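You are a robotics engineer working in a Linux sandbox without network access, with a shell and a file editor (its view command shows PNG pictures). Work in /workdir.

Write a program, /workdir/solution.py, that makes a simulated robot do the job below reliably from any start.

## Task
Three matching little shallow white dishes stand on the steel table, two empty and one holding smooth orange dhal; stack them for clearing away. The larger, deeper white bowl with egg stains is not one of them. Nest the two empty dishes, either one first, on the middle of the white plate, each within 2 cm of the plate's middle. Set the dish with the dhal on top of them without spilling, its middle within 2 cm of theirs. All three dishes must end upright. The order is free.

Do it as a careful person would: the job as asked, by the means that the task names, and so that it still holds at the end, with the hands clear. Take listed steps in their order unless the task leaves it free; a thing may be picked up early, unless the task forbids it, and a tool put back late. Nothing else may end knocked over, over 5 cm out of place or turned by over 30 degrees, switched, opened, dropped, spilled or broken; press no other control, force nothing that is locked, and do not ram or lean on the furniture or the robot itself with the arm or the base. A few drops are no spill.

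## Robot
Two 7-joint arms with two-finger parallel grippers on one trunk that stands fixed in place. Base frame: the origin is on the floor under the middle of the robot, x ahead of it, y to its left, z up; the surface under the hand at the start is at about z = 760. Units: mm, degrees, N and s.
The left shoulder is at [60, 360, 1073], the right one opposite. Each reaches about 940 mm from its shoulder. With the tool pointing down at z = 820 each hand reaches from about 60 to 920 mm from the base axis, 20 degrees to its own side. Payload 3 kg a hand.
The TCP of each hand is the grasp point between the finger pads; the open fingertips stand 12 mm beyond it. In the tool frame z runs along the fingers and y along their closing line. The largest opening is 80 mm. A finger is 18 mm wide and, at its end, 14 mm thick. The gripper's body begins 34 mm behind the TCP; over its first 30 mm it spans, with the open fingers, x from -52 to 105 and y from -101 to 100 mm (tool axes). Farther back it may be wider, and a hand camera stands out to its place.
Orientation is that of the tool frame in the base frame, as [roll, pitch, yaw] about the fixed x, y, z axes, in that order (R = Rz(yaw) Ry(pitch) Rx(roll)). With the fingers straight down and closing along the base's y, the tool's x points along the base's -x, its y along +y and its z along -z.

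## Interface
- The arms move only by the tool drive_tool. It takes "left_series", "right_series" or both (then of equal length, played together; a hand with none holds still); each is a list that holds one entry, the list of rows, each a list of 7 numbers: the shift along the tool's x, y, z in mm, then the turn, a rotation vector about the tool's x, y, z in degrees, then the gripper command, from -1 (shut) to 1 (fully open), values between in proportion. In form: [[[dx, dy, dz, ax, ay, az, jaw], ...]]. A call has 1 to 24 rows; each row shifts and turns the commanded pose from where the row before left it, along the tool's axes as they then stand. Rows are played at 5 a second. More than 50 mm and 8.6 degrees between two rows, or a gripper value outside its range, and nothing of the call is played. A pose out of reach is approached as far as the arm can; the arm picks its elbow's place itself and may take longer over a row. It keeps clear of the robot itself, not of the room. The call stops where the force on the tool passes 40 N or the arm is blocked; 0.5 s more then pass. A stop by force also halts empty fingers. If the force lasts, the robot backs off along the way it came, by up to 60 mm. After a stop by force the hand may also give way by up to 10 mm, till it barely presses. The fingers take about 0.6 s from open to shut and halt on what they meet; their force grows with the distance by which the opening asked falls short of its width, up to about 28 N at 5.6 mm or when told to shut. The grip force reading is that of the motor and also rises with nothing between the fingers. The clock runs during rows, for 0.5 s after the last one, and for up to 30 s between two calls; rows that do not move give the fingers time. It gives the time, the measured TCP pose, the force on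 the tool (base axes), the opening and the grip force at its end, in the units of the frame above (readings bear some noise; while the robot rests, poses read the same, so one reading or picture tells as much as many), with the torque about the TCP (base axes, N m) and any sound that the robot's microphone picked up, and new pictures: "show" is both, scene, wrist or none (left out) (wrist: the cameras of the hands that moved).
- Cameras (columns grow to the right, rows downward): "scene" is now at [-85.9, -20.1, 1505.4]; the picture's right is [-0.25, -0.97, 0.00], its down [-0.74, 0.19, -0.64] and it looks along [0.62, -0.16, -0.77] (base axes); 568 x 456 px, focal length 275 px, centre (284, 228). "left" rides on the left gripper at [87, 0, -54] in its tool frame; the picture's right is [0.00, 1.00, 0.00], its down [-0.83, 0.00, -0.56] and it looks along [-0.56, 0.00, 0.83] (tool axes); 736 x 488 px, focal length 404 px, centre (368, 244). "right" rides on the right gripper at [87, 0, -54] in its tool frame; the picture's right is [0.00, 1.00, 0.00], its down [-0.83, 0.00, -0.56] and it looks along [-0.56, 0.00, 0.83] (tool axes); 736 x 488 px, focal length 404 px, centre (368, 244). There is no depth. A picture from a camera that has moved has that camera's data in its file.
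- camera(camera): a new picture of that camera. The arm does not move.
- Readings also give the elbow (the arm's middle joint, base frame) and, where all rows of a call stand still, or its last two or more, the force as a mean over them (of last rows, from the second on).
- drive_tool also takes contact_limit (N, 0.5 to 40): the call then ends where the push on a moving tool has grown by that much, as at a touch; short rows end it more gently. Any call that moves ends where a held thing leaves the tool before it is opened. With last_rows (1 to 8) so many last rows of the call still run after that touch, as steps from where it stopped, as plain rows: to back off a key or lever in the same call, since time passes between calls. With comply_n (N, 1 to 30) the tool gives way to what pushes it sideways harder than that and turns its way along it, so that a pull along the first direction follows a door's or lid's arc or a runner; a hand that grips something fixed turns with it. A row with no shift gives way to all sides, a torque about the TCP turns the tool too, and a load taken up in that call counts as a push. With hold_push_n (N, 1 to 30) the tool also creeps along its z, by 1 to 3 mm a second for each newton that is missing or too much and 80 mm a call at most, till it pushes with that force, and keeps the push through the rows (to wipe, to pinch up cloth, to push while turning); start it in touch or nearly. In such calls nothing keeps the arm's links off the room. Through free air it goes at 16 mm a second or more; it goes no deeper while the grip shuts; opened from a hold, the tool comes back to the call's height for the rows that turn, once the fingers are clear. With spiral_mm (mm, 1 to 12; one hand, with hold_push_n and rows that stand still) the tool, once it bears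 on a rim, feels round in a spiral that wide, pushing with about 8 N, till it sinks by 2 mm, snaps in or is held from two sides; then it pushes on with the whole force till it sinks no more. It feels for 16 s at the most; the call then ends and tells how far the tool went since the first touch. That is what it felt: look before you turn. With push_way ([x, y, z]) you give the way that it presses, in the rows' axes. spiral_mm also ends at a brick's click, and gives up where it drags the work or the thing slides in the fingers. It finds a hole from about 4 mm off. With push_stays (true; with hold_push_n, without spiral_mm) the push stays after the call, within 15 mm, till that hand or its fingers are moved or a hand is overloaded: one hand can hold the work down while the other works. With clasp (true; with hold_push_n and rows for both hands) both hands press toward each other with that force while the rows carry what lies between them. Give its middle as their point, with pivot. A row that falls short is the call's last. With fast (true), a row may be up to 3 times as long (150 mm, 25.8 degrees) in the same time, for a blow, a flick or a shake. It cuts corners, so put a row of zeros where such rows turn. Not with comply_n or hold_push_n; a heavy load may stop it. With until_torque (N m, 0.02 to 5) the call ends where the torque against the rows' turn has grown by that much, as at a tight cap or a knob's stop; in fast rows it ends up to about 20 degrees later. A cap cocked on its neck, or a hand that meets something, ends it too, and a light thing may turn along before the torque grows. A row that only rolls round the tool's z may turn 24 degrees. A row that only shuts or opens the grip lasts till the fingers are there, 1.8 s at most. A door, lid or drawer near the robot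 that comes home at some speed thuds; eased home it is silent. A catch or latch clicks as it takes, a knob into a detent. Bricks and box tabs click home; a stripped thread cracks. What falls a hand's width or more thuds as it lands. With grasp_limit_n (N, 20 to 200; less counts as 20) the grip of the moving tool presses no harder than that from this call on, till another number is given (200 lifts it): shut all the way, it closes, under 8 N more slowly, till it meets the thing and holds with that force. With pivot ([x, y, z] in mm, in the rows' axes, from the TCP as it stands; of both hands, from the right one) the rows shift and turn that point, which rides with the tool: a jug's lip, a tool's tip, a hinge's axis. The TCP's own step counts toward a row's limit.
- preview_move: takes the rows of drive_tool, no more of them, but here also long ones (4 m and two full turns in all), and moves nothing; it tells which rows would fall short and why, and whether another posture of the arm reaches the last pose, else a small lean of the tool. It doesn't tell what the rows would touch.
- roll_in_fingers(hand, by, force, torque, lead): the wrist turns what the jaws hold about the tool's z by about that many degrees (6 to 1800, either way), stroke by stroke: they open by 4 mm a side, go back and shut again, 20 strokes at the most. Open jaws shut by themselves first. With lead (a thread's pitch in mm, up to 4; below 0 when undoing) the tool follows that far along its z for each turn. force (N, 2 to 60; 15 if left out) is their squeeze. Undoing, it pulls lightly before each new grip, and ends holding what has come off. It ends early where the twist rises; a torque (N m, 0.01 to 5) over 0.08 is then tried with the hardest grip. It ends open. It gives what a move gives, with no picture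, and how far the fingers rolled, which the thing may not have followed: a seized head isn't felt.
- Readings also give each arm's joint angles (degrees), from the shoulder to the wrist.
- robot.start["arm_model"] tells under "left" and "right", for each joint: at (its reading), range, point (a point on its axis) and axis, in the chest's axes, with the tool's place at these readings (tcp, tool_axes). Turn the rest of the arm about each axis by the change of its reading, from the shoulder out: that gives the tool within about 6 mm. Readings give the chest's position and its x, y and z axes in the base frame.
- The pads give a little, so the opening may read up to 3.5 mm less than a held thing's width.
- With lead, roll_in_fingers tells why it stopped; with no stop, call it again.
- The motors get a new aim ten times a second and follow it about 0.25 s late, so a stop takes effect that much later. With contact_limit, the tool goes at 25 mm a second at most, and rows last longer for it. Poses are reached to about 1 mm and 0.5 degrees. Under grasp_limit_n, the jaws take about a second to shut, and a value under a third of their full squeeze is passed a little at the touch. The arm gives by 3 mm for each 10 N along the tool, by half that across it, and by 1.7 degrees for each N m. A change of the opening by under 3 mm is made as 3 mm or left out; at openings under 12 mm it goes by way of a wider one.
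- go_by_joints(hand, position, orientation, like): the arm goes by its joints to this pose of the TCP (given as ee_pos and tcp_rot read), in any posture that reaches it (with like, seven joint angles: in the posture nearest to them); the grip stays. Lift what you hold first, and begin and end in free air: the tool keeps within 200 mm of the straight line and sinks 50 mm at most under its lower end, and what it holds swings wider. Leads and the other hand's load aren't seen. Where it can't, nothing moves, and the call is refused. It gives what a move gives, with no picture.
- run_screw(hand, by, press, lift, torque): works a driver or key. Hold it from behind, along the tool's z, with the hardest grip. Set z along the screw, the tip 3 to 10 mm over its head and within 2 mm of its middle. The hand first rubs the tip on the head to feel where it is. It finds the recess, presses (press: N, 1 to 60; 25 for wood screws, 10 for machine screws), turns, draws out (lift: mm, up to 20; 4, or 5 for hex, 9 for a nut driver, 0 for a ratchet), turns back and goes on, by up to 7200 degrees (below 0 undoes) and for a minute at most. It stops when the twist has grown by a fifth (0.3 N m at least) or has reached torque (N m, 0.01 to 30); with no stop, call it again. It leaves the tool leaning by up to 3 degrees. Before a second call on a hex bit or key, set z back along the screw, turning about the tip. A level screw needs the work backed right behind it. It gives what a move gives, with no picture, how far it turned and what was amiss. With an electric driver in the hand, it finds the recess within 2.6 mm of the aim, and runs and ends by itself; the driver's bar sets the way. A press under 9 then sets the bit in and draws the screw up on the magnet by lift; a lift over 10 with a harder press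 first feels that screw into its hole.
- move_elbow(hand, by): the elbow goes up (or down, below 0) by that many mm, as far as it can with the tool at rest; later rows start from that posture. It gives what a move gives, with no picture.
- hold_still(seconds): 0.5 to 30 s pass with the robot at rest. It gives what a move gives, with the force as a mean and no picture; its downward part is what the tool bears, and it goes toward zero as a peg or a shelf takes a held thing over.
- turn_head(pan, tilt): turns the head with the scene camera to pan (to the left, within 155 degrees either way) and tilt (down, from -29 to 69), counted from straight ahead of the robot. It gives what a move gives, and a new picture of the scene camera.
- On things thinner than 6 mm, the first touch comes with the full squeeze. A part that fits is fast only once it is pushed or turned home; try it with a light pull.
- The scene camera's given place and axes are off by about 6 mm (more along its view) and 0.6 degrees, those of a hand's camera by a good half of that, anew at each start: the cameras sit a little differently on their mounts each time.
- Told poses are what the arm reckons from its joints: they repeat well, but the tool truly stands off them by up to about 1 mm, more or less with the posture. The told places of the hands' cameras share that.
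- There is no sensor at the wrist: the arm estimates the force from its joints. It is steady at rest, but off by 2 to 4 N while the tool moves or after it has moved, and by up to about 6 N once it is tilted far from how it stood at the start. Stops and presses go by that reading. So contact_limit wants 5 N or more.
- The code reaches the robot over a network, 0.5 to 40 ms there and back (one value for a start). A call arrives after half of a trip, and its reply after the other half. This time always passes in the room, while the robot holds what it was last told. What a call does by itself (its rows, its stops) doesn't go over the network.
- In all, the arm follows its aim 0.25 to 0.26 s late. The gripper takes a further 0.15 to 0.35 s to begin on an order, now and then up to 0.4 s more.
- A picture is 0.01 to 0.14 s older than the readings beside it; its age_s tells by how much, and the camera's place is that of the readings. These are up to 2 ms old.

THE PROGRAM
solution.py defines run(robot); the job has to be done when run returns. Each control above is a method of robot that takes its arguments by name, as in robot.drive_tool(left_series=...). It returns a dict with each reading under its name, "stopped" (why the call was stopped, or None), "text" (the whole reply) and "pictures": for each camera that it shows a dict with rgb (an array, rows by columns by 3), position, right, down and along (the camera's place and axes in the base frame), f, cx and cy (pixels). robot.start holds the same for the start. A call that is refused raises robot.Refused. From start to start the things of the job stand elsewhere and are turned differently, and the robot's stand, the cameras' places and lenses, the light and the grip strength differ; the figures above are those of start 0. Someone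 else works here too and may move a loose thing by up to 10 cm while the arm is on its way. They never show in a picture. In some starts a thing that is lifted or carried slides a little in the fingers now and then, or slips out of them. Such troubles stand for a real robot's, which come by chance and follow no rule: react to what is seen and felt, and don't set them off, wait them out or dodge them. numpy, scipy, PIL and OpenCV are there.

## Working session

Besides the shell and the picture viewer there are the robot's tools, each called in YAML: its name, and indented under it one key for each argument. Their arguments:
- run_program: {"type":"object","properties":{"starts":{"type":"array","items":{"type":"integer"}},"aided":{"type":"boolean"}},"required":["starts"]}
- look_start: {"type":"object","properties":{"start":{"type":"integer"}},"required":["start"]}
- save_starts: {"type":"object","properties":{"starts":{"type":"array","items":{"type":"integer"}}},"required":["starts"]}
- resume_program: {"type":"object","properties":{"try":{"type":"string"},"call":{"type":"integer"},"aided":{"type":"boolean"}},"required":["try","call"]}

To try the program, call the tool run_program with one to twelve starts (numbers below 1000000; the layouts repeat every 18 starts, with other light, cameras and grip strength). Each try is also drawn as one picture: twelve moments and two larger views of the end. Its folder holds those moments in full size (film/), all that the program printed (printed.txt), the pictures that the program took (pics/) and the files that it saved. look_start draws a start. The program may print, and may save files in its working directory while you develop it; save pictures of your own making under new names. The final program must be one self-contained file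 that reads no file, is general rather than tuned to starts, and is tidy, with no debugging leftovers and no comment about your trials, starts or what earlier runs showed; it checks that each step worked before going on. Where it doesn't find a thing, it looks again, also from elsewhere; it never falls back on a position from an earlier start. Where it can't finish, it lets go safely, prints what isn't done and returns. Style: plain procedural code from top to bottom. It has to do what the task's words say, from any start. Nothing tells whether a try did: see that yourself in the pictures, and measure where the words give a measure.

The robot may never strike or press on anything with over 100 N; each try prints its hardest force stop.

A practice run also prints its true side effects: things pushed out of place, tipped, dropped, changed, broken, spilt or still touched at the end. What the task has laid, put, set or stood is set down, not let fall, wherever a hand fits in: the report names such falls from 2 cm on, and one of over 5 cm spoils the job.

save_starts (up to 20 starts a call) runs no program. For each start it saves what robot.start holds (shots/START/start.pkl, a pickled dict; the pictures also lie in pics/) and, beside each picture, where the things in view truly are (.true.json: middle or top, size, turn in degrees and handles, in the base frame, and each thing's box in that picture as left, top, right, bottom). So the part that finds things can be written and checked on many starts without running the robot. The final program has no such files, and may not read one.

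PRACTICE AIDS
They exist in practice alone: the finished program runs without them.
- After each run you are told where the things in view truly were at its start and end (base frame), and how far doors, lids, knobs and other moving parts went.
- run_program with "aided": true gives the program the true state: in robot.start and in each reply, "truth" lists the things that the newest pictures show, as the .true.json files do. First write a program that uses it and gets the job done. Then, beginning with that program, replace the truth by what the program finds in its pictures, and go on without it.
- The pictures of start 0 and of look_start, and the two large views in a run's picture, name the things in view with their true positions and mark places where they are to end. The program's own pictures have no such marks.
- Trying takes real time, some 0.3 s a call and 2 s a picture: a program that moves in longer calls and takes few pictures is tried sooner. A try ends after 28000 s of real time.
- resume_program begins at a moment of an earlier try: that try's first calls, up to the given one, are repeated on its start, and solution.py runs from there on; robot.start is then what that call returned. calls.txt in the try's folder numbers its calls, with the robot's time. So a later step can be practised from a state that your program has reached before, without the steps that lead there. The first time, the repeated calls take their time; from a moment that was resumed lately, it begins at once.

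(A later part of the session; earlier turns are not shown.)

run_program:
  starts: [198,199,200,201,202,203,204,205,206]

```text
start 198: the program ran to its end; ended at 165 s after 103 calls; force stops 0; side effects: none; picture: runs/024_start198/film.png
truly, at the start (base frame, mm): dhal dish middle [843.0, 167.0, 778.0], turned -19.0 degrees; used plate middle [720.0, 0.0, 770.0], turned -91.0 degrees; dhal dish middle [542.0, 96.0, 778.0], turned 122.0 degrees; dhal dish middle [644.0, -267.0, 778.0], turned 105.0 degrees; egg middle [504.0, 512.0, 856.0], turned 1.0 degrees; egg middle [524.0, 493.0, 820.0], turned -7.0 degrees; oil brush middle [750.0, -345.0, 766.0], turned -78.0 degrees; egg middle [552.0, 481.0, 785.0], turned -166.0 degrees; dough crumb middle [670.0, 315.0, 761.0], turned -90.0 degrees; egg middle [599.0, 481.0, 785.0], turned 173.0 degrees; egg middle [641.0, 469.0, 785.0], turned 87.0 degrees; egg middle [562.0, 544.0, 820.0], turned 135.0 degrees; egg middle [534.0, 571.0, 840.0], turned -20.0 degrees; egg middle [532.0, 528.0, 785.0], turned 104.0 degrees; egg middle [579.0, 523.0, 785.0], turned 149.0 degrees; egg middle [627.0, 519.0, 786.0], turned -135.0 degrees
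truly, at the end (base frame, mm): dhal dish middle [721.0, 1.0, 804.0], turned -18.0 degrees; used plate middle [720.0, 0.0, 770.0], turned -91.0 degrees; dhal dish middle [721.0, 0.0, 784.0], turned 137.0 degrees; dhal dish middle [721.0, 1.0, 824.0], turned 106.0 degrees; egg middle [504.0, 512.0, 856.0], turned 1.0 degrees; egg middle [524.0, 493.0, 820.0], turned -7.0 degrees; egg middle [534.0, 571.0, 840.0], turned -20.0 degrees; egg middle [562.0, 544.0, 820.0], turned 135.0 degrees; egg middle [522.0, 633.0, 826.0], turned 90.0 degrees; egg middle [565.0, 609.0, 820.0], turned -18.0 degrees; egg middle [599.0, 481.0, 785.0], turned 173.0 degrees; steel basin middle [604.0, 561.0, 822.0], turned -90.0 degrees; steel turner middle [550.0, -600.0, 770.0], turned -90.0 degrees; egg middle [559.0, 659.0, 827.0], turned 163.0 degrees; egg middle [627.0, 519.0, 786.0], turned -135.0 degrees; egg middle [641.0, 469.0, 785.0], turned 87.0 degrees
Done: the three dishes are stacked on the plate, the dhal on top.

start 199: the program ran to its end; ended at 212 s after 128 calls; force stops 0; side effects: none; picture: runs/024_start199/film.png
truly, at the start (base frame, mm): dhal dish middle [821.0, 146.0, 778.0], turned 166.0 degrees; used plate middle [762.0, -96.0, 770.0], turned 85.0 degrees; dhal dish middle [518.0, 105.0, 778.0], turned -8.0 degrees; dhal dish middle [510.0, -129.0, 778.0], turned -7.0 degrees; dough crumb middle [670.0, 315.0, 761.0], turned -90.0 degrees; egg middle [504.0, 512.0, 856.0], turned 1.0 degrees; dough crumb middle [691.0, 314.0, 761.0], turned -90.0 degrees; egg middle [524.0, 493.0, 820.0], turned -7.0 degrees; egg middle [641.0, 469.0, 785.0], turned 87.0 degrees; egg middle [552.0, 481.0, 785.0], turned -166.0 degrees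; egg middle [599.0, 481.0, 785.0], turned 173.0 degrees; egg middle [562.0, 544.0, 820.0], turned 135.0 degrees; egg middle [534.0, 571.0, 840.0], turned -20.0 degrees; egg middle [579.0, 523.0, 785.0], turned 149.0 degrees; egg middle [627.0, 519.0, 786.0], turned -135.0 degrees; egg middle [532.0, 528.0, 785.0], turned 104.0 degrees
truly, at the end (base frame, mm): dhal dish middle [761.0, -96.0, 784.0], turned 151.0 degrees; used plate middle [762.0, -96.0, 770.0], turned 85.0 degrees; dhal dish middle [760.0, -97.0, 804.0], turned 38.0 degrees; dhal dish middle [761.0, -98.0, 824.0], turned 24.0 degrees; egg middle [504.0, 512.0, 856.0], turned 1.0 degrees; egg middle [534.0, 571.0, 840.0], turned -20.0 degrees; egg middle [562.0, 544.0, 820.0], turned 135.0 degrees; steel turner middle [550.0, -600.0, 770.0], turned -90.0 degrees; egg middle [565.0, 609.0, 820.0], turned -18.0 degrees; steel basin middle [604.0, 561.0, 822.0], turned -90.0 degrees; egg middle [559.0, 659.0, 827.0], turned 163.0 degrees; egg middle [627.0, 519.0, 786.0], turned -135.0 degrees; egg middle [611.0, 629.0, 822.0], turned 93.0 degrees; egg middle [610.0, 670.0, 838.0], turned -32.0 degrees; egg middle [658.0, 551.0, 785.0], turned 64.0 degrees
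Looking again: the dish is no longer where it was
Done: the three dishes are stacked on the plate, the dhal on top.

start 200: the program ran to its end; ended at 192 s after 119 calls; force stops 0; side effects: none; picture: runs/024_start200/film.png
truly, at the start (base frame, mm): dhal dish middle [693.0, 218.0, 778.0], turned -153.0 degrees; used plate middle [599.0, -12.0, 770.0], turned 176.0 degrees; dhal dish middle [351.0, 190.0, 778.0], turned -177.0 degrees; dhal dish middle [439.0, -216.0, 778.0], turned -106.0 degrees; oil brush middle [600.0, -295.0, 766.0], turned -78.0 degrees; steel tongs middle [745.0, -76.0, 775.0], turned -93.0 degrees; dough crumb middle [520.0, 365.0, 761.0], turned -90.0 degrees; dough crumb middle [541.0, 364.0, 761.0], turned -90.0 degrees; fried crumb middle [595.0, 421.0, 761.0], turned -90.0 degrees; steel oil dish middle [740.0, -290.0, 784.0], turned -90.0 degrees; square steel pan middle [690.0, 476.0, 810.0], turned -124.0 degrees; egg middle [449.0, 531.0, 785.0], turned 173.0 degrees; blue paper slip middle [636.0, 485.0, 760.0], its own corners [[629.0, 515.0, 760.0], [618.0, 459.0, 760.0], [643.0, 455.0, 760.0], [654.0, 511.0, 760.0]], 100% lying open; egg middle [354.0, 562.0, 856.0], turned 1.0 degrees; egg middle [528.0, 560.0, 785.0], turned 119.0 degrees; egg middle [477.0, 569.0, 786.0], turned -135.0 degrees
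truly, at the end (base frame, mm): dhal dish middle [599.0, -12.0, 784.0], turned -137.0 degrees; used plate middle [599.0, -12.0, 770.0], turned 176.0 degrees; dhal dish middle [600.0, -12.0, 804.0], turned 155.0 degrees; dhal dish middle [600.0, -13.0, 824.0], turned -76.0 degrees; egg middle [354.0, 562.0, 856.0], turned 1.0 degrees; egg middle [384.0, 621.0, 840.0], turned -20.0 degrees; egg middle [413.0, 594.0, 820.0], turned 135.0 degrees; steel turner middle [400.0, -550.0, 770.0], turned -90.0 degrees; egg middle [349.0, 640.0, 823.0], turned -55.0 degrees; steel basin middle [454.0, 611.0, 822.0], turned -90.0 degrees; egg middle [477.0, 569.0, 786.0], turned -135.0 degrees; egg middle [415.0, 659.0, 820.0], turned -18.0 degrees; egg middle [372.0, 683.0, 826.0], turned 90.0 degrees; egg middle [453.0, 614.0, 786.0], turned 80.0 degrees; egg middle [528.0, 560.0, 785.0], turned 119.0 degrees; egg middle [461.0, 679.0, 822.0], turned 93.0 degrees
Done: the three dishes are stacked on the plate, the dhal on top.

start 201: the program ran to its end; ended at 183 s after 113 calls; force stops 0; side effects: none; picture: runs/024_start201/film.png
truly, at the start (base frame, mm): dhal dish middle [750.0, 100.0, 778.0], turned -90.0 degrees; used plate middle [726.0, -54.0, 770.0], turned -82.0 degrees; dhal dish middle [515.0, -15.0, 778.0], turned 45.0 degrees; dhal dish middle [533.0, -284.0, 778.0], turned 48.0 degrees; dough crumb middle [670.0, 265.0, 761.0], turned -90.0 degrees; dough crumb middle [691.0, 264.0, 761.0], turned -90.0 degrees; egg middle [641.0, 419.0, 785.0], turned 87.0 degrees; egg middle [504.0, 462.0, 856.0], turned 1.0 degrees; egg middle [599.0, 431.0, 785.0], turned 173.0 degrees; fried crumb middle [745.0, 321.0, 761.0],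 turned -90.0 degrees; egg middle [552.0, 431.0, 785.0], turned -166.0 degrees; egg middle [678.0, 460.0, 785.0], turned 119.0 degrees; egg middle [627.0, 469.0, 786.0], turned -135.0 degrees; egg middle [562.0, 494.0, 820.0], turned 135.0 degrees; egg middle [579.0, 473.0, 785.0], turned 149.0 degrees; steel basin middle [604.0, 511.0, 822.0], turned -90.0 degrees
truly, at the end (base frame, mm): dhal dish middle [726.0, -55.0, 784.0], turned -89.0 degrees; used plate middle [726.0, -54.0, 770.0], turned -82.0 degrees; dhal dish middle [725.0, -56.0, 804.0], turned 60.0 degrees; dhal dish middle [725.0, -57.0, 824.0], turned 78.0 degrees; egg middle [504.0, 462.0, 856.0], turned 1.0 degrees; egg middle [534.0, 521.0, 840.0], turned -20.0 degrees; egg middle [562.0, 494.0, 820.0], turned 135.0 degrees; egg middle [522.0, 583.0, 826.0], turned 90.0 degrees; egg middle [565.0, 559.0, 820.0], turned -18.0 degrees; egg middle [559.0, 609.0, 827.0], turned 163.0 degrees; steel basin middle [604.0, 511.0, 822.0], turned -90.0 degrees; egg middle [611.0, 579.0, 822.0], turned 93.0 degrees; steel turner middle [550.0, -650.0, 770.0], turned -90.0 degrees; egg middle [610.0, 620.0, 838.0], turned -32.0 degrees; egg middle [627.0, 469.0, 786.0], turned -135.0 degrees; egg middle [643.0, 549.0, 786.0], turned -30.0 degrees
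Done: the three dishes are stacked on the plate, the dhal on top.

start 202: the program ran to its end; ended at 274 s after 163 calls; force stops 0; side effects: none; picture: runs/024_start202/film.png
truly, at the start (base frame, mm): dhal dish middle [776.0, 135.0, 778.0], turned 35.0 degrees; used plate middle [754.0, -73.0, 770.0], turned 2.0 degrees; dhal dish middle [574.0, 119.0, 778.0], turned -37.0 degrees; dhal dish middle [537.0, -54.0, 778.0], turned -140.0 degrees; dough crumb middle [670.0, 315.0, 761.0], turned -90.0 degrees; dough crumb middle [691.0, 314.0, 761.0], turned -90.0 degrees; fried crumb middle [745.0, 371.0, 761.0], turned -90.0 degrees; egg middle [504.0, 512.0, 856.0], turned 1.0 degrees; egg middle [627.0, 519.0, 786.0], turned -135.0 degrees; egg middle [562.0, 544.0, 820.0], turned 135.0 degrees; egg middle [678.0, 510.0, 785.0], turned 119.0 degrees; steel basin middle [604.0, 561.0, 822.0], turned -90.0 degrees; blue paper slip middle [786.0, 435.0, 760.0], its own corners [[779.0, 465.0, 760.0], [768.0, 409.0, 760.0], [793.0, 405.0, 760.0], [804.0, 461.0, 760.0]], 100% lying open; egg middle [534.0, 571.0, 840.0], turned -20.0 degrees; square steel pan middle [840.0, 426.0, 810.0], turned -124.0 degrees; egg middle [658.0, 551.0, 785.0], turned 64.0 degrees
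truly, at the end (base frame, mm): dhal dish middle [755.0, -80.0, 784.0], turned 35.0 degrees; used plate middle [754.0, -73.0, 770.0], turned 2.0 degrees; dhal dish middle [756.0, -80.0, 804.0], turned -21.0 degrees; dhal dish middle [756.0, -81.0, 824.0], turned -109.0 degrees; egg middle [504.0, 512.0, 856.0], turned 1.0 degrees; egg middle [534.0, 571.0, 840.0], turned -20.0 degrees; egg middle [562.0, 544.0, 820.0], turned 135.0 degrees; steel turner middle [550.0, -600.0, 770.0], turned -90.0 degrees; steel basin middle [604.0, 561.0, 822.0], turned -90.0 degrees; egg middle [559.0, 659.0, 827.0], turned 163.0 degrees; egg middle [627.0, 519.0, 786.0], turned -135.0 degrees; egg middle [611.0, 629.0, 822.0], turned 93.0 degrees; egg middle [610.0, 670.0, 838.0], turned -32.0 degrees; egg middle [658.0, 551.0, 785.0], turned 64.0 degrees
Looking again: the dish is no longer where it was
Looking again: the dish slid in the fingers
Done: the three dishes are stacked on the plate, the dhal on top.

start 203: the program ran to its end; ended at 207 s after 138 calls; force stops 0; side effects: none; picture: runs/024_start203/film.png
truly, at the start (base frame, mm): dhal dish middle [785.0, 150.0, 778.0], turned 99.0 degrees; used plate middle [715.0, -138.0, 770.0], turned 88.0 degrees; dhal dish middle [537.0, 63.0, 778.0], turned 23.0 degrees; dhal dish middle [515.0, -222.0, 778.0], turned 19.0 degrees; dough crumb middle [670.0, 315.0, 761.0], turned -90.0 degrees; egg middle [504.0, 512.0, 856.0], turned 1.0 degrees; egg middle [524.0, 493.0, 820.0], turned -7.0 degrees; egg middle [641.0, 469.0, 785.0], turned 87.0 degrees; egg middle [599.0, 481.0, 785.0], turned 173.0 degrees; egg middle [562.0, 544.0, 820.0], turned 135.0 degrees; egg middle [534.0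, 571.0, 840.0], turned -20.0 degrees; egg middle [579.0, 523.0, 785.0], turned 149.0 degrees; egg middle [627.0, 519.0, 786.0], turned -135.0 degrees; egg middle [532.0, 528.0, 785.0], turned 104.0 degrees; egg middle [678.0, 510.0, 785.0], turned 119.0 degrees; oil brush middle [750.0, -345.0, 766.0], turned -78.0 degrees
truly, at the end (base frame, mm): dhal dish middle [714.0, -138.0, 804.0], turned 69.0 degrees; used plate middle [715.0, -138.0, 770.0], turned 88.0 degrees; dhal dish middle [714.0, -138.0, 784.0], turned 26.0 degrees; dhal dish middle [713.0, -138.0, 824.0], turned 51.0 degrees; egg middle [504.0, 512.0, 856.0], turned 1.0 degrees; egg middle [534.0, 571.0, 840.0], turned -20.0 degrees; egg middle [562.0, 544.0, 820.0], turned 135.0 degrees; egg middle [522.0, 633.0, 826.0], turned 90.0 degrees; steel turner middle [550.0, -600.0, 770.0], turned -90.0 degrees; egg middle [565.0, 609.0, 820.0], turned -18.0 degrees; steel basin middle [604.0, 561.0, 822.0], turned -90.0 degrees; egg middle [559.0, 659.0, 827.0], turned 163.0 degrees; egg middle [603.0, 564.0, 786.0], turned 80.0 degrees; egg middle [627.0, 519.0, 786.0], turned -135.0 degrees; egg middle [611.0, 629.0, 822.0], turned 93.0 degrees; egg middle [610.0, 670.0, 838.0], turned -32.0 degrees
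Looking again: the plate is no longer where it was
Done: the three dishes are stacked on the plate, the dhal on top.

start 204: the program ran to its end; ended at 285 s after 168 calls; force stops 0; side effects: none; picture: runs/024_start204/film.png
truly, at the start (base frame, mm): dhal dish middle [759.0, 72.0, 778.0], turned -140.0 degrees; used plate middle [740.0, -144.0, 770.0], turned 114.0 degrees; dhal dish middle [519.0, -7.0, 778.0], turned 29.0 degrees; dhal dish middle [495.0, -385.0, 778.0], turned -8.0 degrees; oil brush middle [750.0, -395.0, 766.0], turned -78.0 degrees; steel turner middle [550.0, -650.0, 770.0], turned -90.0 degrees; dough crumb middle [670.0, 265.0, 761.0], turned -90.0 degrees; dough crumb middle [691.0, 264.0, 761.0], turned -90.0 degrees; egg middle [504.0, 462.0, 856.0], turned 1.0 degrees; egg middle [524.0, 443.0, 820.0], turned -7.0 degrees; egg middle [641.0, 419.0, 785.0], turned 87.0 degrees; egg middle [599.0, 431.0, 785.0], turned 173.0 degrees; egg middle [552.0, 431.0, 785.0], turned -166.0 degrees; egg middle [562.0, 494.0, 820.0], turned 135.0 degrees; egg middle [627.0, 469.0, 786.0], turned -135.0 degrees; egg middle [579.0, 473.0, 785.0], turned 149.0 degrees
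truly, at the end (base frame, mm): dhal dish middle [740.0, -140.0, 784.0], turned -139.0 degrees; used plate middle [740.0, -144.0, 770.0], turned 114.0 degrees; dhal dish middle [741.0, -142.0, 804.0], turned 56.0 degrees; dhal dish middle [740.0, -141.0, 824.0], turned -34.0 degrees; egg middle [504.0, 462.0, 856.0], turned 1.0 degrees; egg middle [533.0, 521.0, 840.0], turned -20.0 degrees; egg middle [562.0, 494.0, 820.0], turned 135.0 degrees; egg middle [522.0, 583.0, 826.0], turned 90.0 degrees; egg middle [565.0, 559.0, 820.0], turned -18.0 degrees; egg middle [558.0, 609.0, 827.0], turned 163.0 degrees; egg middle [579.0, 473.0, 785.0], turned 149.0 degrees; steel basin middle [603.0, 511.0, 822.0], turned -90.0 degrees; egg middle [599.0, 431.0, 785.0], turned 173.0 degrees; steel turner middle [550.0, -650.0, 770.0], turned -90.0 degrees; egg middle [610.0, 579.0, 822.0], turned 93.0 degrees; egg middle [603.0, 514.0, 786.0], turned 80.0 degrees
Looking again: the dish is no longer where it was
Looking again: the dish slipped out of the fingers
Done: the three dishes are stacked on the plate, the dhal on top.

start 205: the program ran to its end; ended at 209 s after 126 calls; force stops 0; side effects: none; picture: runs/024_start205/film.png
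truly, at the start (base frame, mm): dhal dish middle [812.0, 91.0, 778.0], turned 16.0 degrees; used plate middle [680.0, -100.0, 770.0], turned -90.0 degrees; dhal dish middle [494.0, 8.0, 778.0], turned 12.0 degrees; dhal dish middle [455.0, -238.0, 778.0], turned -169.0 degrees; dough crumb middle [620.0, 265.0, 761.0], turned -90.0 degrees; dough crumb middle [641.0, 264.0, 761.0], turned -90.0 degrees; fried crumb middle [695.0, 321.0, 761.0], turned -90.0 degrees; egg middle [454.0, 462.0, 856.0], turned 1.0 degrees; oil brush middle [700.0, -395.0, 766.0], turned -78.0 degrees; square steel pan middle [790.0, 376.0, 810.0], turned -124.0 degrees; blue paper slip middle [736.0, 385.0, 760.0], its own corners [[729.0, 415.0, 760.0], [718.0, 359.0, 760.0], [743.0, 355.0, 760.0], [754.0, 411.0, 760.0]], 100% lying open; egg middle [628.0, 460.0, 785.0], turned 119.0 degrees; egg middle [577.0, 469.0, 786.0], turned -135.0 degrees; egg middle [512.0, 494.0, 820.0], turned 135.0 degrees; steel basin middle [553.0, 511.0, 822.0], turned -90.0 degrees; egg middle [483.0, 521.0, 840.0], turned -20.0 degrees
truly, at the end (base frame, mm): dhal dish middle [682.0, -100.0, 784.0], turned -20.0 degrees; used plate middle [680.0, -100.0, 770.0], turned -90.0 degrees; dhal dish middle [682.0, -101.0, 804.0], turned -7.0 degrees; dhal dish middle [681.0, -101.0, 824.0], turned 147.0 degrees; egg middle [454.0, 462.0, 856.0], turned 1.0 degrees; egg middle [474.0, 443.0, 820.0], turned -7.0 degrees; egg middle [483.0, 521.0, 840.0], turned -20.0 degrees; egg middle [449.0, 540.0, 823.0], turned -55.0 degrees; egg middle [512.0, 494.0, 820.0], turned 135.0 degrees; egg middle [472.0, 583.0, 826.0], turned 90.0 degrees; egg middle [502.0, 431.0, 785.0], turned -166.0 degrees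; egg middle [515.0, 559.0, 820.0], turned -18.0 degrees; steel basin middle [553.0, 511.0, 822.0], turned -90.0 degrees; egg middle [508.0, 609.0, 827.0], turned 163.0 degrees; egg middle [549.0, 431.0, 785.0], turned 173.0 degrees; egg middle [560.0, 579.0, 822.0], turned 93.0 degrees
Looking again: the dish is no longer where it was
Done: the three dishes are stacked on the plate, the dhal on top.

start 206: the program ran to its end; ended at 220 s after 138 calls; force stops 0; side effects: none; picture: runs/024_start206/film.png
truly, at the start (base frame, mm): dhal dish middle [548.0, 865.0, 778.0], turned -119.0 degrees; used plate middle [642.0, 502.0, 770.0], turned -52.0 degrees; dhal dish middle [329.0, 446.0, 778.0], turned 7.0 degrees; dhal dish middle [600.0, 260.0, 778.0], turned -130.0 degrees; egg middle [30.0, 754.0, 856.0], turned 46.0 degrees; egg middle [157.0, 820.0, 785.0], turned 132.0 degrees; egg middle [118.0, 799.0, 785.0], turned -142.0 degrees; egg middle [49.0, 818.0, 820.0], turned 180.0 degrees; egg middle [112.0, 846.0, 786.0], turned -90.0 degrees; egg middle [154.0, 875.0, 785.0], turned 164.0 degrees; steel basin middle [65.0, 859.0, 822.0], turned -45.0 degrees; egg middle [9.0, 816.0, 840.0], turned 25.0 degrees; dough crumb middle [286.0, 732.0, 761.0], turned -45.0 degrees; dough crumb middle [302.0, 746.0, 761.0], turned -45.0 degrees; egg middle [111.0, 890.0, 785.0], turned 109.0 degrees; fried crumb middle [300.0, 824.0, 761.0], turned -45.0 degrees
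truly, at the end (base frame, mm): dhal dish middle [642.0, 504.0, 804.0], turned -135.0 degrees; used plate middle [642.0, 502.0, 770.0], turned -52.0 degrees; dhal dish middle [642.0, 503.0, 784.0], turned 50.0 degrees; dhal dish middle [642.0, 503.0, 824.0], turned -117.0 degrees
Looking again: the dish is no longer where it was
Done: the three dishes are stacked on the plate, the dhal on top.
```

run_program:
  starts: [207,208,209,210,211,212,213,214,215]

```text
start 207: the program ran to its end; ended at 162 s after 103 calls; force stops 0; side effects: none; picture: runs/025_start207/film.png
truly, at the start (base frame, mm): dhal dish middle [887.0, 109.0, 778.0], turned 46.0 degrees; used plate middle [794.0, -75.0, 770.0], turned -84.0 degrees; dhal dish middle [591.0, 81.0, 778.0], turned 133.0 degrees; dhal dish middle [589.0, -425.0, 778.0], turned -91.0 degrees; egg middle [554.0, 462.0, 856.0], turned 1.0 degrees; egg middle [574.0, 443.0, 820.0], turned -7.0 degrees; dough crumb middle [720.0, 265.0, 761.0], turned -90.0 degrees; dough crumb middle [741.0, 264.0, 761.0], turned -90.0 degrees; egg middle [602.0, 431.0, 785.0], turned -166.0 degrees; egg middle [691.0, 419.0, 785.0], turned 87.0 degrees; egg middle [649.0, 431.0, 785.0], turned 173.0 degrees; egg middle [612.0, 494.0, 820.0], turned 135.0 degrees; egg middle [584.0, 520.0, 840.0], turned -20.0 degrees; egg middle [629.0, 472.0, 785.0], turned 149.0 degrees; egg middle [677.0, 469.0, 786.0], turned -135.0 degrees; egg middle [582.0, 478.0, 785.0], turned 104.0 degrees
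truly, at the end (base frame, mm): dhal dish middle [795.0, -75.0, 784.0], turned 31.0 degrees; used plate middle [794.0, -75.0, 770.0], turned -84.0 degrees; dhal dish middle [795.0, -74.0, 804.0], turned 115.0 degrees; dhal dish middle [796.0, -74.0, 824.0], turned -86.0 degrees; egg middle [554.0, 462.0, 856.0], turned 1.0 degrees; egg middle [584.0, 520.0, 840.0], turned -20.0 degrees; egg middle [572.0, 583.0, 826.0], turned 90.0 degrees; egg middle [612.0, 494.0, 820.0], turned 135.0 degrees; egg middle [615.0, 559.0, 820.0], turned -18.0 degrees; egg middle [609.0, 609.0, 827.0], turned 163.0 degrees; steel basin middle [654.0, 511.0, 822.0], turned -90.0 degrees; egg middle [649.0, 431.0, 785.0], turned 173.0 degrees; steel turner middle [600.0, -650.0, 770.0], turned -90.0 degrees; egg middle [661.0, 579.0, 822.0], turned 93.0 degrees; egg middle [653.0, 514.0, 786.0], turned 80.0 degrees; egg middle [660.0, 620.0, 838.0], turned -32.0 degrees
Done: the three dishes are stacked on the plate, the dhal on top.

start 208: the program ran to its end; ended at 292 s after 167 calls; force stops 0; side effects: none; picture: runs/025_start208/film.png
truly, at the start (base frame, mm): dhal dish middle [815.0, 158.0, 778.0], turned -153.0 degrees; used plate middle [695.0, -33.0, 770.0], turned 1.0 degrees; dhal dish middle [492.0, 43.0, 778.0], turned -79.0 degrees; dhal dish middle [491.0, -184.0, 778.0], turned -10.0 degrees; dough crumb middle [620.0, 315.0, 761.0], turned -90.0 degrees; dough crumb middle [641.0, 314.0, 761.0], turned -90.0 degrees; fried crumb middle [695.0, 371.0, 761.0], turned -90.0 degrees; egg middle [454.0, 512.0, 856.0], turned 1.0 degrees; oil brush middle [700.0, -345.0, 766.0], turned -78.0 degrees; egg middle [577.0, 519.0, 786.0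], turned -135.0 degrees; egg middle [628.0, 510.0, 785.0], turned 119.0 degrees; egg middle [512.0, 544.0, 820.0], turned 135.0 degrees; blue paper slip middle [736.0, 435.0, 760.0], its own corners [[729.0, 465.0, 760.0], [718.0, 409.0, 760.0], [743.0, 405.0, 760.0], [754.0, 461.0, 760.0]], 100% lying open; square steel pan middle [790.0, 426.0, 810.0], turned -124.0 degrees; egg middle [484.0, 571.0, 840.0], turned -20.0 degrees; steel basin middle [554.0, 561.0, 822.0], turned -90.0 degrees
truly, at the end (base frame, mm): dhal dish middle [694.0, -33.0, 784.0], turned -154.0 degrees; used plate middle [695.0, -33.0, 770.0], turned 1.0 degrees; dhal dish middle [694.0, -30.0, 804.0], turned -68.0 degrees; dhal dish middle [696.0, -30.0, 824.0], turned 5.0 degrees; egg middle [454.0, 512.0, 856.0], turned 1.0 degrees; egg middle [484.0, 571.0, 840.0], turned -20.0 degrees; egg middle [449.0, 590.0, 823.0], turned -55.0 degrees; egg middle [512.0, 544.0, 820.0], turned 135.0 degrees; egg middle [472.0, 633.0, 826.0], turned 90.0 degrees; egg middle [515.0, 609.0, 820.0], turned -18.0 degrees; steel basin middle [554.0, 561.0, 822.0], turned -90.0 degrees; egg middle [549.0, 481.0, 785.0], turned 173.0 degrees; steel turner middle [500.0, -600.0, 770.0], turned -90.0 degrees; egg middle [509.0, 659.0, 827.0], turned 163.0 degrees; egg middle [577.0, 519.0, 786.0], turned -135.0 degrees; egg middle [553.0, 564.0, 786.0], turned 80.0 degrees
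Looking again: the dish is no longer where it was
Looking again: the plate is no longer where it was
Done: the three dishes are stacked on the plate, the dhal on top.

start 209: the program ran to its end; ended at 168 s after 105 calls; force stops 0; side effects: none; picture: runs/025_start209/film.png
truly, at the start (base frame, mm): dhal dish middle [696.0, 73.0, 778.0], turned -164.0 degrees; used plate middle [751.0, -101.0, 770.0], turned -178.0 degrees; dhal dish middle [515.0, 2.0, 778.0], turned 9.0 degrees; dhal dish middle [513.0, -389.0, 778.0], turned -143.0 degrees; dough crumb middle [670.0, 265.0, 761.0], turned -90.0 degrees; dough crumb middle [691.0, 264.0, 761.0], turned -90.0 degrees; fried crumb middle [745.0, 321.0, 761.0], turned -90.0 degrees; egg middle [641.0, 419.0, 785.0], turned 87.0 degrees; egg middle [504.0, 462.0, 856.0], turned 1.0 degrees; egg middle [599.0, 431.0, 785.0], turned 173.0 degrees; egg middle [678.0, 460.0, 785.0], turned 119.0 degrees; egg middle [562.0, 494.0, 820.0], turned 135.0 degrees; egg middle [627.0, 469.0, 786.0], turned -135.0 degrees; square steel pan middle [840.0, 376.0, 810.0], turned -124.0 degrees; egg middle [579.0, 473.0, 785.0], turned 149.0 degrees; oil brush middle [750.0, -395.0, 766.0], turned -78.0 degrees
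truly, at the end (base frame, mm): dhal dish middle [751.0, -100.0, 784.0], turned -163.0 degrees; used plate middle [751.0, -101.0, 770.0], turned -178.0 degrees; dhal dish middle [752.0, -101.0, 804.0], turned -7.0 degrees; dhal dish middle [751.0, -100.0, 824.0], turned -92.0 degrees; egg middle [504.0, 462.0, 856.0], turned 1.0 degrees; egg middle [534.0, 521.0, 840.0], turned -20.0 degrees; egg middle [562.0, 494.0, 820.0], turned 135.0 degrees; egg middle [522.0, 583.0, 826.0], turned 90.0 degrees; egg middle [565.0, 559.0, 820.0], turned -18.0 degrees; egg middle [559.0, 609.0, 827.0], turned 163.0 degrees; egg middle [579.0, 473.0, 785.0], turned 149.0 degrees; steel basin middle [604.0, 511.0, 822.0], turned -90.0 degrees; egg middle [599.0, 431.0, 785.0], turned 173.0 degrees; steel turner middle [550.0, -650.0, 770.0], turned -90.0 degrees; egg middle [611.0, 579.0, 822.0], turned 93.0 degrees; egg middle [603.0, 514.0, 786.0], turned 80.0 degrees
Done: the three dishes are stacked on the plate, the dhal on top.

start 210: the program ran to its end; ended at 160 s after 103 calls; force stops 0; side effects: none; picture: runs/025_start210/film.png
truly, at the start (base frame, mm): dhal dish middle [884.0, 187.0, 778.0], turned -93.0 degrees; used plate middle [780.0, 0.0, 770.0], turned -90.0 degrees; dhal dish middle [587.0, 98.0, 778.0], turned -155.0 degrees; dhal dish middle [584.0, -310.0, 778.0], turned 65.0 degrees; egg middle [554.0, 562.0, 856.0], turned 1.0 degrees; oil brush middle [800.0, -295.0, 766.0], turned -78.0 degrees; dough crumb middle [720.0, 365.0, 761.0], turned -90.0 degrees; egg middle [583.0, 621.0, 840.0], turned -20.0 degrees; egg middle [612.0, 594.0, 820.0], turned 135.0 degrees; steel turner middle [600.0, -550.0, 770.0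], turned -90.0 degrees; egg middle [677.0, 569.0, 786.0], turned -135.0 degrees
truly, at the end (base frame, mm): dhal dish middle [779.0, -1.0, 784.0], turned -105.0 degrees; used plate middle [780.0, 0.0, 770.0], turned -90.0 degrees; dhal dish middle [779.0, -4.0, 804.0], turned -123.0 degrees; dhal dish middle [779.0, -4.0, 824.0], turned 65.0 degrees; egg middle [554.0, 562.0, 856.0], turned 1.0 degrees; egg middle [583.0, 621.0, 840.0], turned -20.0 degrees; egg middle [612.0, 594.0, 820.0], turned 135.0 degrees; steel turner middle [600.0, -550.0, 770.0], turned -90.0 degrees; egg middle [649.0, 531.0, 785.0], turned 173.0 degrees; egg middle [615.0, 659.0, 820.0], turned -18.0 degrees; steel basin middle [653.0, 611.0, 822.0], turned -90.0 degrees
Done: the three dishes are stacked on the plate, the dhal on top.

start 211: the program ran to its end; ended at 741 s after 289 calls; force stops 0; side effects: none; picture: runs/025_start211/film.png
truly, at the start (base frame, mm): dhal dish middle [861.0, 60.0, 778.0], turned 101.0 degrees; used plate middle [730.0, -100.0, 770.0], turned -90.0 degrees; dhal dish middle [515.0, -63.0, 778.0], turned 89.0 degrees; dhal dish middle [545.0, -348.0, 778.0], turned -81.0 degrees; oil brush middle [750.0, -395.0, 766.0], turned -78.0 degrees; dough crumb middle [670.0, 265.0, 761.0], turned -90.0 degrees; egg middle [504.0, 462.0, 856.0], turned 1.0 degrees; steel turner middle [550.0, -650.0, 770.0], turned -90.0 degrees; steel oil dish middle [890.0, -390.0, 784.0], turned -90.0 degrees; egg middle [562.0, 494.0, 820.0], turned 135.0 degrees; egg middle [579.0, 473.0, 785.0], turned 149.0 degrees; egg middle [627.0, 469.0, 786.0], turned -135.0 degrees; egg middle [533.0, 521.0, 840.0], turned -20.0 degrees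; egg middle [678.0, 460.0, 785.0], turned 119.0 degrees; steel basin middle [603.0, 511.0, 822.0], turned -90.0 degrees; fork middle [840.0, -530.0, 771.0], turned -2.0 degrees
truly, at the end (base frame, mm): dhal dish middle [934.0, 64.0, 778.0], turned 101.0 degrees; used plate middle [730.0, -100.0, 770.0], turned -90.0 degrees; dhal dish middle [732.0, -99.0, 784.0], turned 103.0 degrees; dhal dish middle [545.0, -348.0, 778.0], turned -81.0 degrees; egg middle [504.0, 462.0, 856.0], turned 1.0 degrees; egg middle [533.0, 521.0, 840.0], turned -20.0 degrees; egg middle [562.0, 494.0, 820.0], turned 135.0 degrees; egg middle [522.0, 583.0, 826.0], turned 90.0 degrees; egg middle [565.0, 559.0, 820.0], turned -18.0 degrees; egg middle [558.0, 609.0, 827.0], turned 163.0 degrees; steel basin middle [603.0, 511.0, 822.0], turned -90.0 degrees; steel turner middle [550.0, -650.0, 770.0], turned -90.0 degrees; egg middle [610.0, 579.0, 822.0], turned 93.0 degrees; egg middle [603.0, 514.0, 786.0], turned 80.0 degrees; egg middle [610.0, 620.0, 838.0], turned -32.0 degrees; egg middle [627.0, 469.0, 786.0], turned -135.0 degrees
Looking again: the dish is no longer where it was
Looking again: no hand can take the dish
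Looking again: no hand can take the dish
Looking again: no hand can take the dish
Looking again: no hand can take the dish
Looking again: no hand can take the dish
Looking again: no hand can take the dish
Looking again: no hand can take the dish
Looking again: no hand can take the dish
Looking again: no hand can take the dish
Looking again: no hand can take the dish
Looking again: no hand can take the dish
Looking again: no hand can take the dish
Looking again: no hand can take the dish
Looking again: no hand can take the dish
Looking again: no hand can take the dish
Looking again: no hand can take the dish
Looking again: no hand can take the dish
Looking again: no hand can take the dish
Looking again: no hand can take the dish
Looking again: no hand can take the dish
Looking again: no hand can take the dish
Looking again: no hand can take the dish
Looking again: no hand can take the dish
Not done: 1 of the three dishes were seen standing as they should on the plate.

start 212: the program ran to its end; ended at 247 s after 154 calls; force stops 0; side effects: none; picture: runs/025_start212/film.png
truly, at the start (base frame, mm): dhal dish middle [830.0, 224.0, 778.0], turned 125.0 degrees; used plate middle [671.0, -26.0, 770.0], turned -179.0 degrees; dhal dish middle [479.0, 125.0, 778.0], turned -142.0 degrees; dhal dish middle [500.0, -59.0, 778.0], turned 62.0 degrees; oil brush middle [700.0, -295.0, 766.0], turned -78.0 degrees; egg middle [454.0, 562.0, 856.0], turned 1.0 degrees; dough crumb middle [620.0, 365.0, 761.0], turned -90.0 degrees; steel oil dish middle [840.0, -290.0, 784.0], turned -90.0 degrees; steel tongs middle [845.0, -76.0, 775.0], turned -93.0 degrees; egg middle [513.0, 594.0, 820.0], turned 135.0 degrees; egg middle [484.0,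 621.0, 840.0], turned -20.0 degrees; egg middle [529.0, 573.0, 785.0], turned 149.0 degrees; egg middle [577.0, 569.0, 786.0], turned -135.0 degrees; steel basin middle [554.0, 611.0, 822.0], turned -90.0 degrees; fork middle [790.0, -430.0, 771.0], turned -2.0 degrees; egg middle [628.0, 560.0, 785.0], turned 119.0 degrees
truly, at the end (base frame, mm): dhal dish middle [670.0, -26.0, 804.0], turned 124.0 degrees; used plate middle [671.0, -26.0, 770.0], turned -179.0 degrees; dhal dish middle [670.0, -27.0, 784.0], turned -123.0 degrees; dhal dish middle [671.0, -27.0, 824.0], turned 40.0 degrees; egg middle [454.0, 562.0, 856.0], turned 1.0 degrees; egg middle [484.0, 621.0, 840.0], turned -20.0 degrees; egg middle [449.0, 640.0, 823.0], turned -55.0 degrees; egg middle [513.0, 594.0, 820.0], turned 135.0 degrees; steel turner middle [500.0, -550.0, 770.0], turned -90.0 degrees; egg middle [472.0, 683.0, 826.0], turned 90.0 degrees; steel basin middle [554.0, 611.0, 822.0], turned -90.0 degrees; egg middle [515.0, 659.0, 820.0], turned -18.0 degrees; egg middle [577.0, 569.0, 786.0], turned -135.0 degrees; egg middle [553.0, 614.0, 786.0], turned 80.0 degrees; egg middle [509.0, 709.0, 827.0], turned 163.0 degrees; dough crumb middle [620.0, 365.0, 761.0], turned -90.0 degrees
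Looking again: the dish is no longer where it was
Looking again: the dish slid in the fingers
Done: the three dishes are stacked on the plate, the dhal on top.

start 213: the program ran to its end; ended at 215 s after 127 calls; force stops 0; side effects: none; picture: runs/025_start213/film.png
truly, at the start (base frame, mm): dhal dish middle [844.0, 174.0, 778.0], turned -105.0 degrees; used plate middle [730.0, 0.0, 770.0], turned -90.0 degrees; dhal dish middle [567.0, 85.0, 778.0], turned 135.0 degrees; dhal dish middle [513.0, -222.0, 778.0], turned -31.0 degrees; oil brush middle [750.0, -295.0, 766.0], turned -78.0 degrees; dough crumb middle [670.0, 365.0, 761.0], turned -90.0 degrees; dough crumb middle [691.0, 364.0, 761.0], turned -90.0 degrees; egg middle [504.0, 562.0, 856.0], turned 1.0 degrees; steel turner middle [550.0, -550.0, 770.0], turned -90.0 degrees; egg middle [562.0, 594.0, 820.0], turned 135.0 degrees; steel oil dish middle [890.0, -290.0, 784.0], turned -90.0 degrees; egg middle [533.0, 621.0, 840.0], turned -20.0 degrees; egg middle [627.0, 569.0, 786.0], turned -135.0 degrees; steel basin middle [603.0, 611.0, 822.0], turned -90.0 degrees; fork middle [840.0, -430.0, 771.0], turned -2.0 degrees; egg middle [678.0, 560.0, 785.0], turned 119.0 degrees
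truly, at the end (base frame, mm): dhal dish middle [729.0, -1.0, 804.0], turned -112.0 degrees; used plate middle [730.0, 0.0, 770.0], turned -90.0 degrees; dhal dish middle [728.0, -1.0, 784.0], turned 117.0 degrees; dhal dish middle [729.0, -1.0, 824.0], turned -17.0 degrees; egg middle [504.0, 562.0, 856.0], turned 1.0 degrees; egg middle [533.0, 621.0, 840.0], turned -20.0 degrees; egg middle [562.0, 594.0, 820.0], turned 135.0 degrees; steel turner middle [550.0, -550.0, 770.0], turned -90.0 degrees; steel basin middle [603.0, 611.0, 822.0], turned -90.0 degrees; egg middle [627.0, 569.0, 786.0], turned -135.0 degrees; egg middle [603.0, 614.0, 786.0], turned 80.0 degrees; egg middle [610.0, 679.0, 822.0], turned 93.0 degrees; egg middle [595.0, 657.0, 785.0], turned 103.0 degrees
Looking again: the dish is no longer where it was
Done: the three dishes are stacked on the plate, the dhal on top.

start 214: the program ran to its end; ended at 175 s after 103 calls; force stops 0; side effects: none; picture: runs/025_start214/film.png
truly, at the start (base frame, mm): dhal dish middle [831.0, 185.0, 778.0], turned -51.0 degrees; used plate middle [800.0, -61.0, 770.0], turned 12.0 degrees; dhal dish middle [570.0, 47.0, 778.0], turned 104.0 degrees; dhal dish middle [597.0, -179.0, 778.0], turned 82.0 degrees; oil brush middle [800.0, -295.0, 766.0], turned -78.0 degrees; steel turner middle [600.0, -550.0, 770.0], turned -90.0 degrees; dough crumb middle [720.0, 365.0, 761.0], turned -90.0 degrees; steel oil dish middle [940.0, -290.0, 784.0], turned -90.0 degrees; egg middle [554.0, 562.0, 856.0], turned 1.0 degrees
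truly, at the end (base frame, mm): dhal dish middle [799.0, -61.0, 784.0], turned -51.0 degrees; used plate middle [800.0, -61.0, 770.0], turned 12.0 degrees; dhal dish middle [799.0, -61.0, 804.0], turned 149.0 degrees; dhal dish middle [800.0, -60.0, 824.0], turned 51.0 degrees; egg middle [554.0, 562.0, 856.0], turned 1.0 degrees; egg middle [583.0, 621.0, 840.0], turned -20.0 degrees; steel turner middle [600.0, -550.0, 770.0], turned -90.0 degrees; egg middle [612.0, 594.0, 820.0], turned 135.0 degrees; egg middle [572.0, 683.0, 826.0], turned 90.0 degrees; egg middle [649.0, 531.0, 785.0], turned 173.0 degrees; egg middle [615.0, 659.0, 820.0], turned -18.0 degrees; steel basin middle [653.0, 611.0, 822.0], turned -90.0 degrees
Done: the three dishes are stacked on the plate, the dhal on top.

start 215: the program ran to its end; ended at 157 s after 101 calls; force stops 0; side effects: none; picture: runs/025_start215/film.png
truly, at the start (base frame, mm): dhal dish middle [847.0, 58.0, 778.0], turned -109.0 degrees; used plate middle [780.0, -100.0, 770.0], turned -90.0 degrees; dhal dish middle [553.0, -35.0, 778.0], turned -35.0 degrees; dhal dish middle [611.0, -200.0, 778.0], turned -73.0 degrees; egg middle [554.0, 462.0, 856.0], turned 1.0 degrees; dough crumb middle [720.0, 265.0, 761.0], turned -90.0 degrees; egg middle [612.0, 494.0, 820.0], turned 135.0 degrees; egg middle [583.0, 521.0, 840.0], turned -20.0 degrees; oil brush middle [800.0, -395.0, 766.0], turned -78.0 degrees; egg middle [677.0, 469.0, 786.0], turned -135.0 degrees; steel basin middle [653.0, 511.0, 822.0], turned -90.0 degrees; egg middle [728.0, 460.0, 785.0], turned 119.0 degrees; steel turner middle [600.0, -650.0, 770.0], turned -90.0 degrees; egg middle [653.0, 514.0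, 786.0], turned 80.0 degrees
truly, at the end (base frame, mm): dhal dish middle [781.0, -101.0, 784.0], turned -109.0 degrees; used plate middle [780.0, -100.0, 770.0], turned -90.0 degrees; dhal dish middle [779.0, -102.0, 804.0], turned -16.0 degrees; dhal dish middle [779.0, -103.0, 824.0], turned -90.0 degrees; egg middle [554.0, 462.0, 856.0], turned 1.0 degrees; egg middle [583.0, 521.0, 840.0], turned -20.0 degrees; egg middle [572.0, 583.0, 826.0], turned 90.0 degrees; egg middle [612.0, 494.0, 820.0], turned 135.0 degrees; egg middle [615.0, 559.0, 820.0], turned -18.0 degrees; egg middle [608.0, 609.0, 827.0], turned 163.0 degrees; steel basin middle [653.0, 511.0, 822.0], turned -90.0 degrees; egg middle [649.0, 431.0, 785.0], turned 173.0 degrees; steel turner middle [600.0, -650.0, 770.0], turned -90.0 degrees; egg middle [660.0, 579.0, 822.0], turned 93.0 degrees; egg middle [653.0, 514.0, 786.0], turned 80.0 degrees; egg middle [660.0, 620.0, 838.0], turned -32.0 degrees
Done: the three dishes are stacked on the plate, the dhal on top.
```

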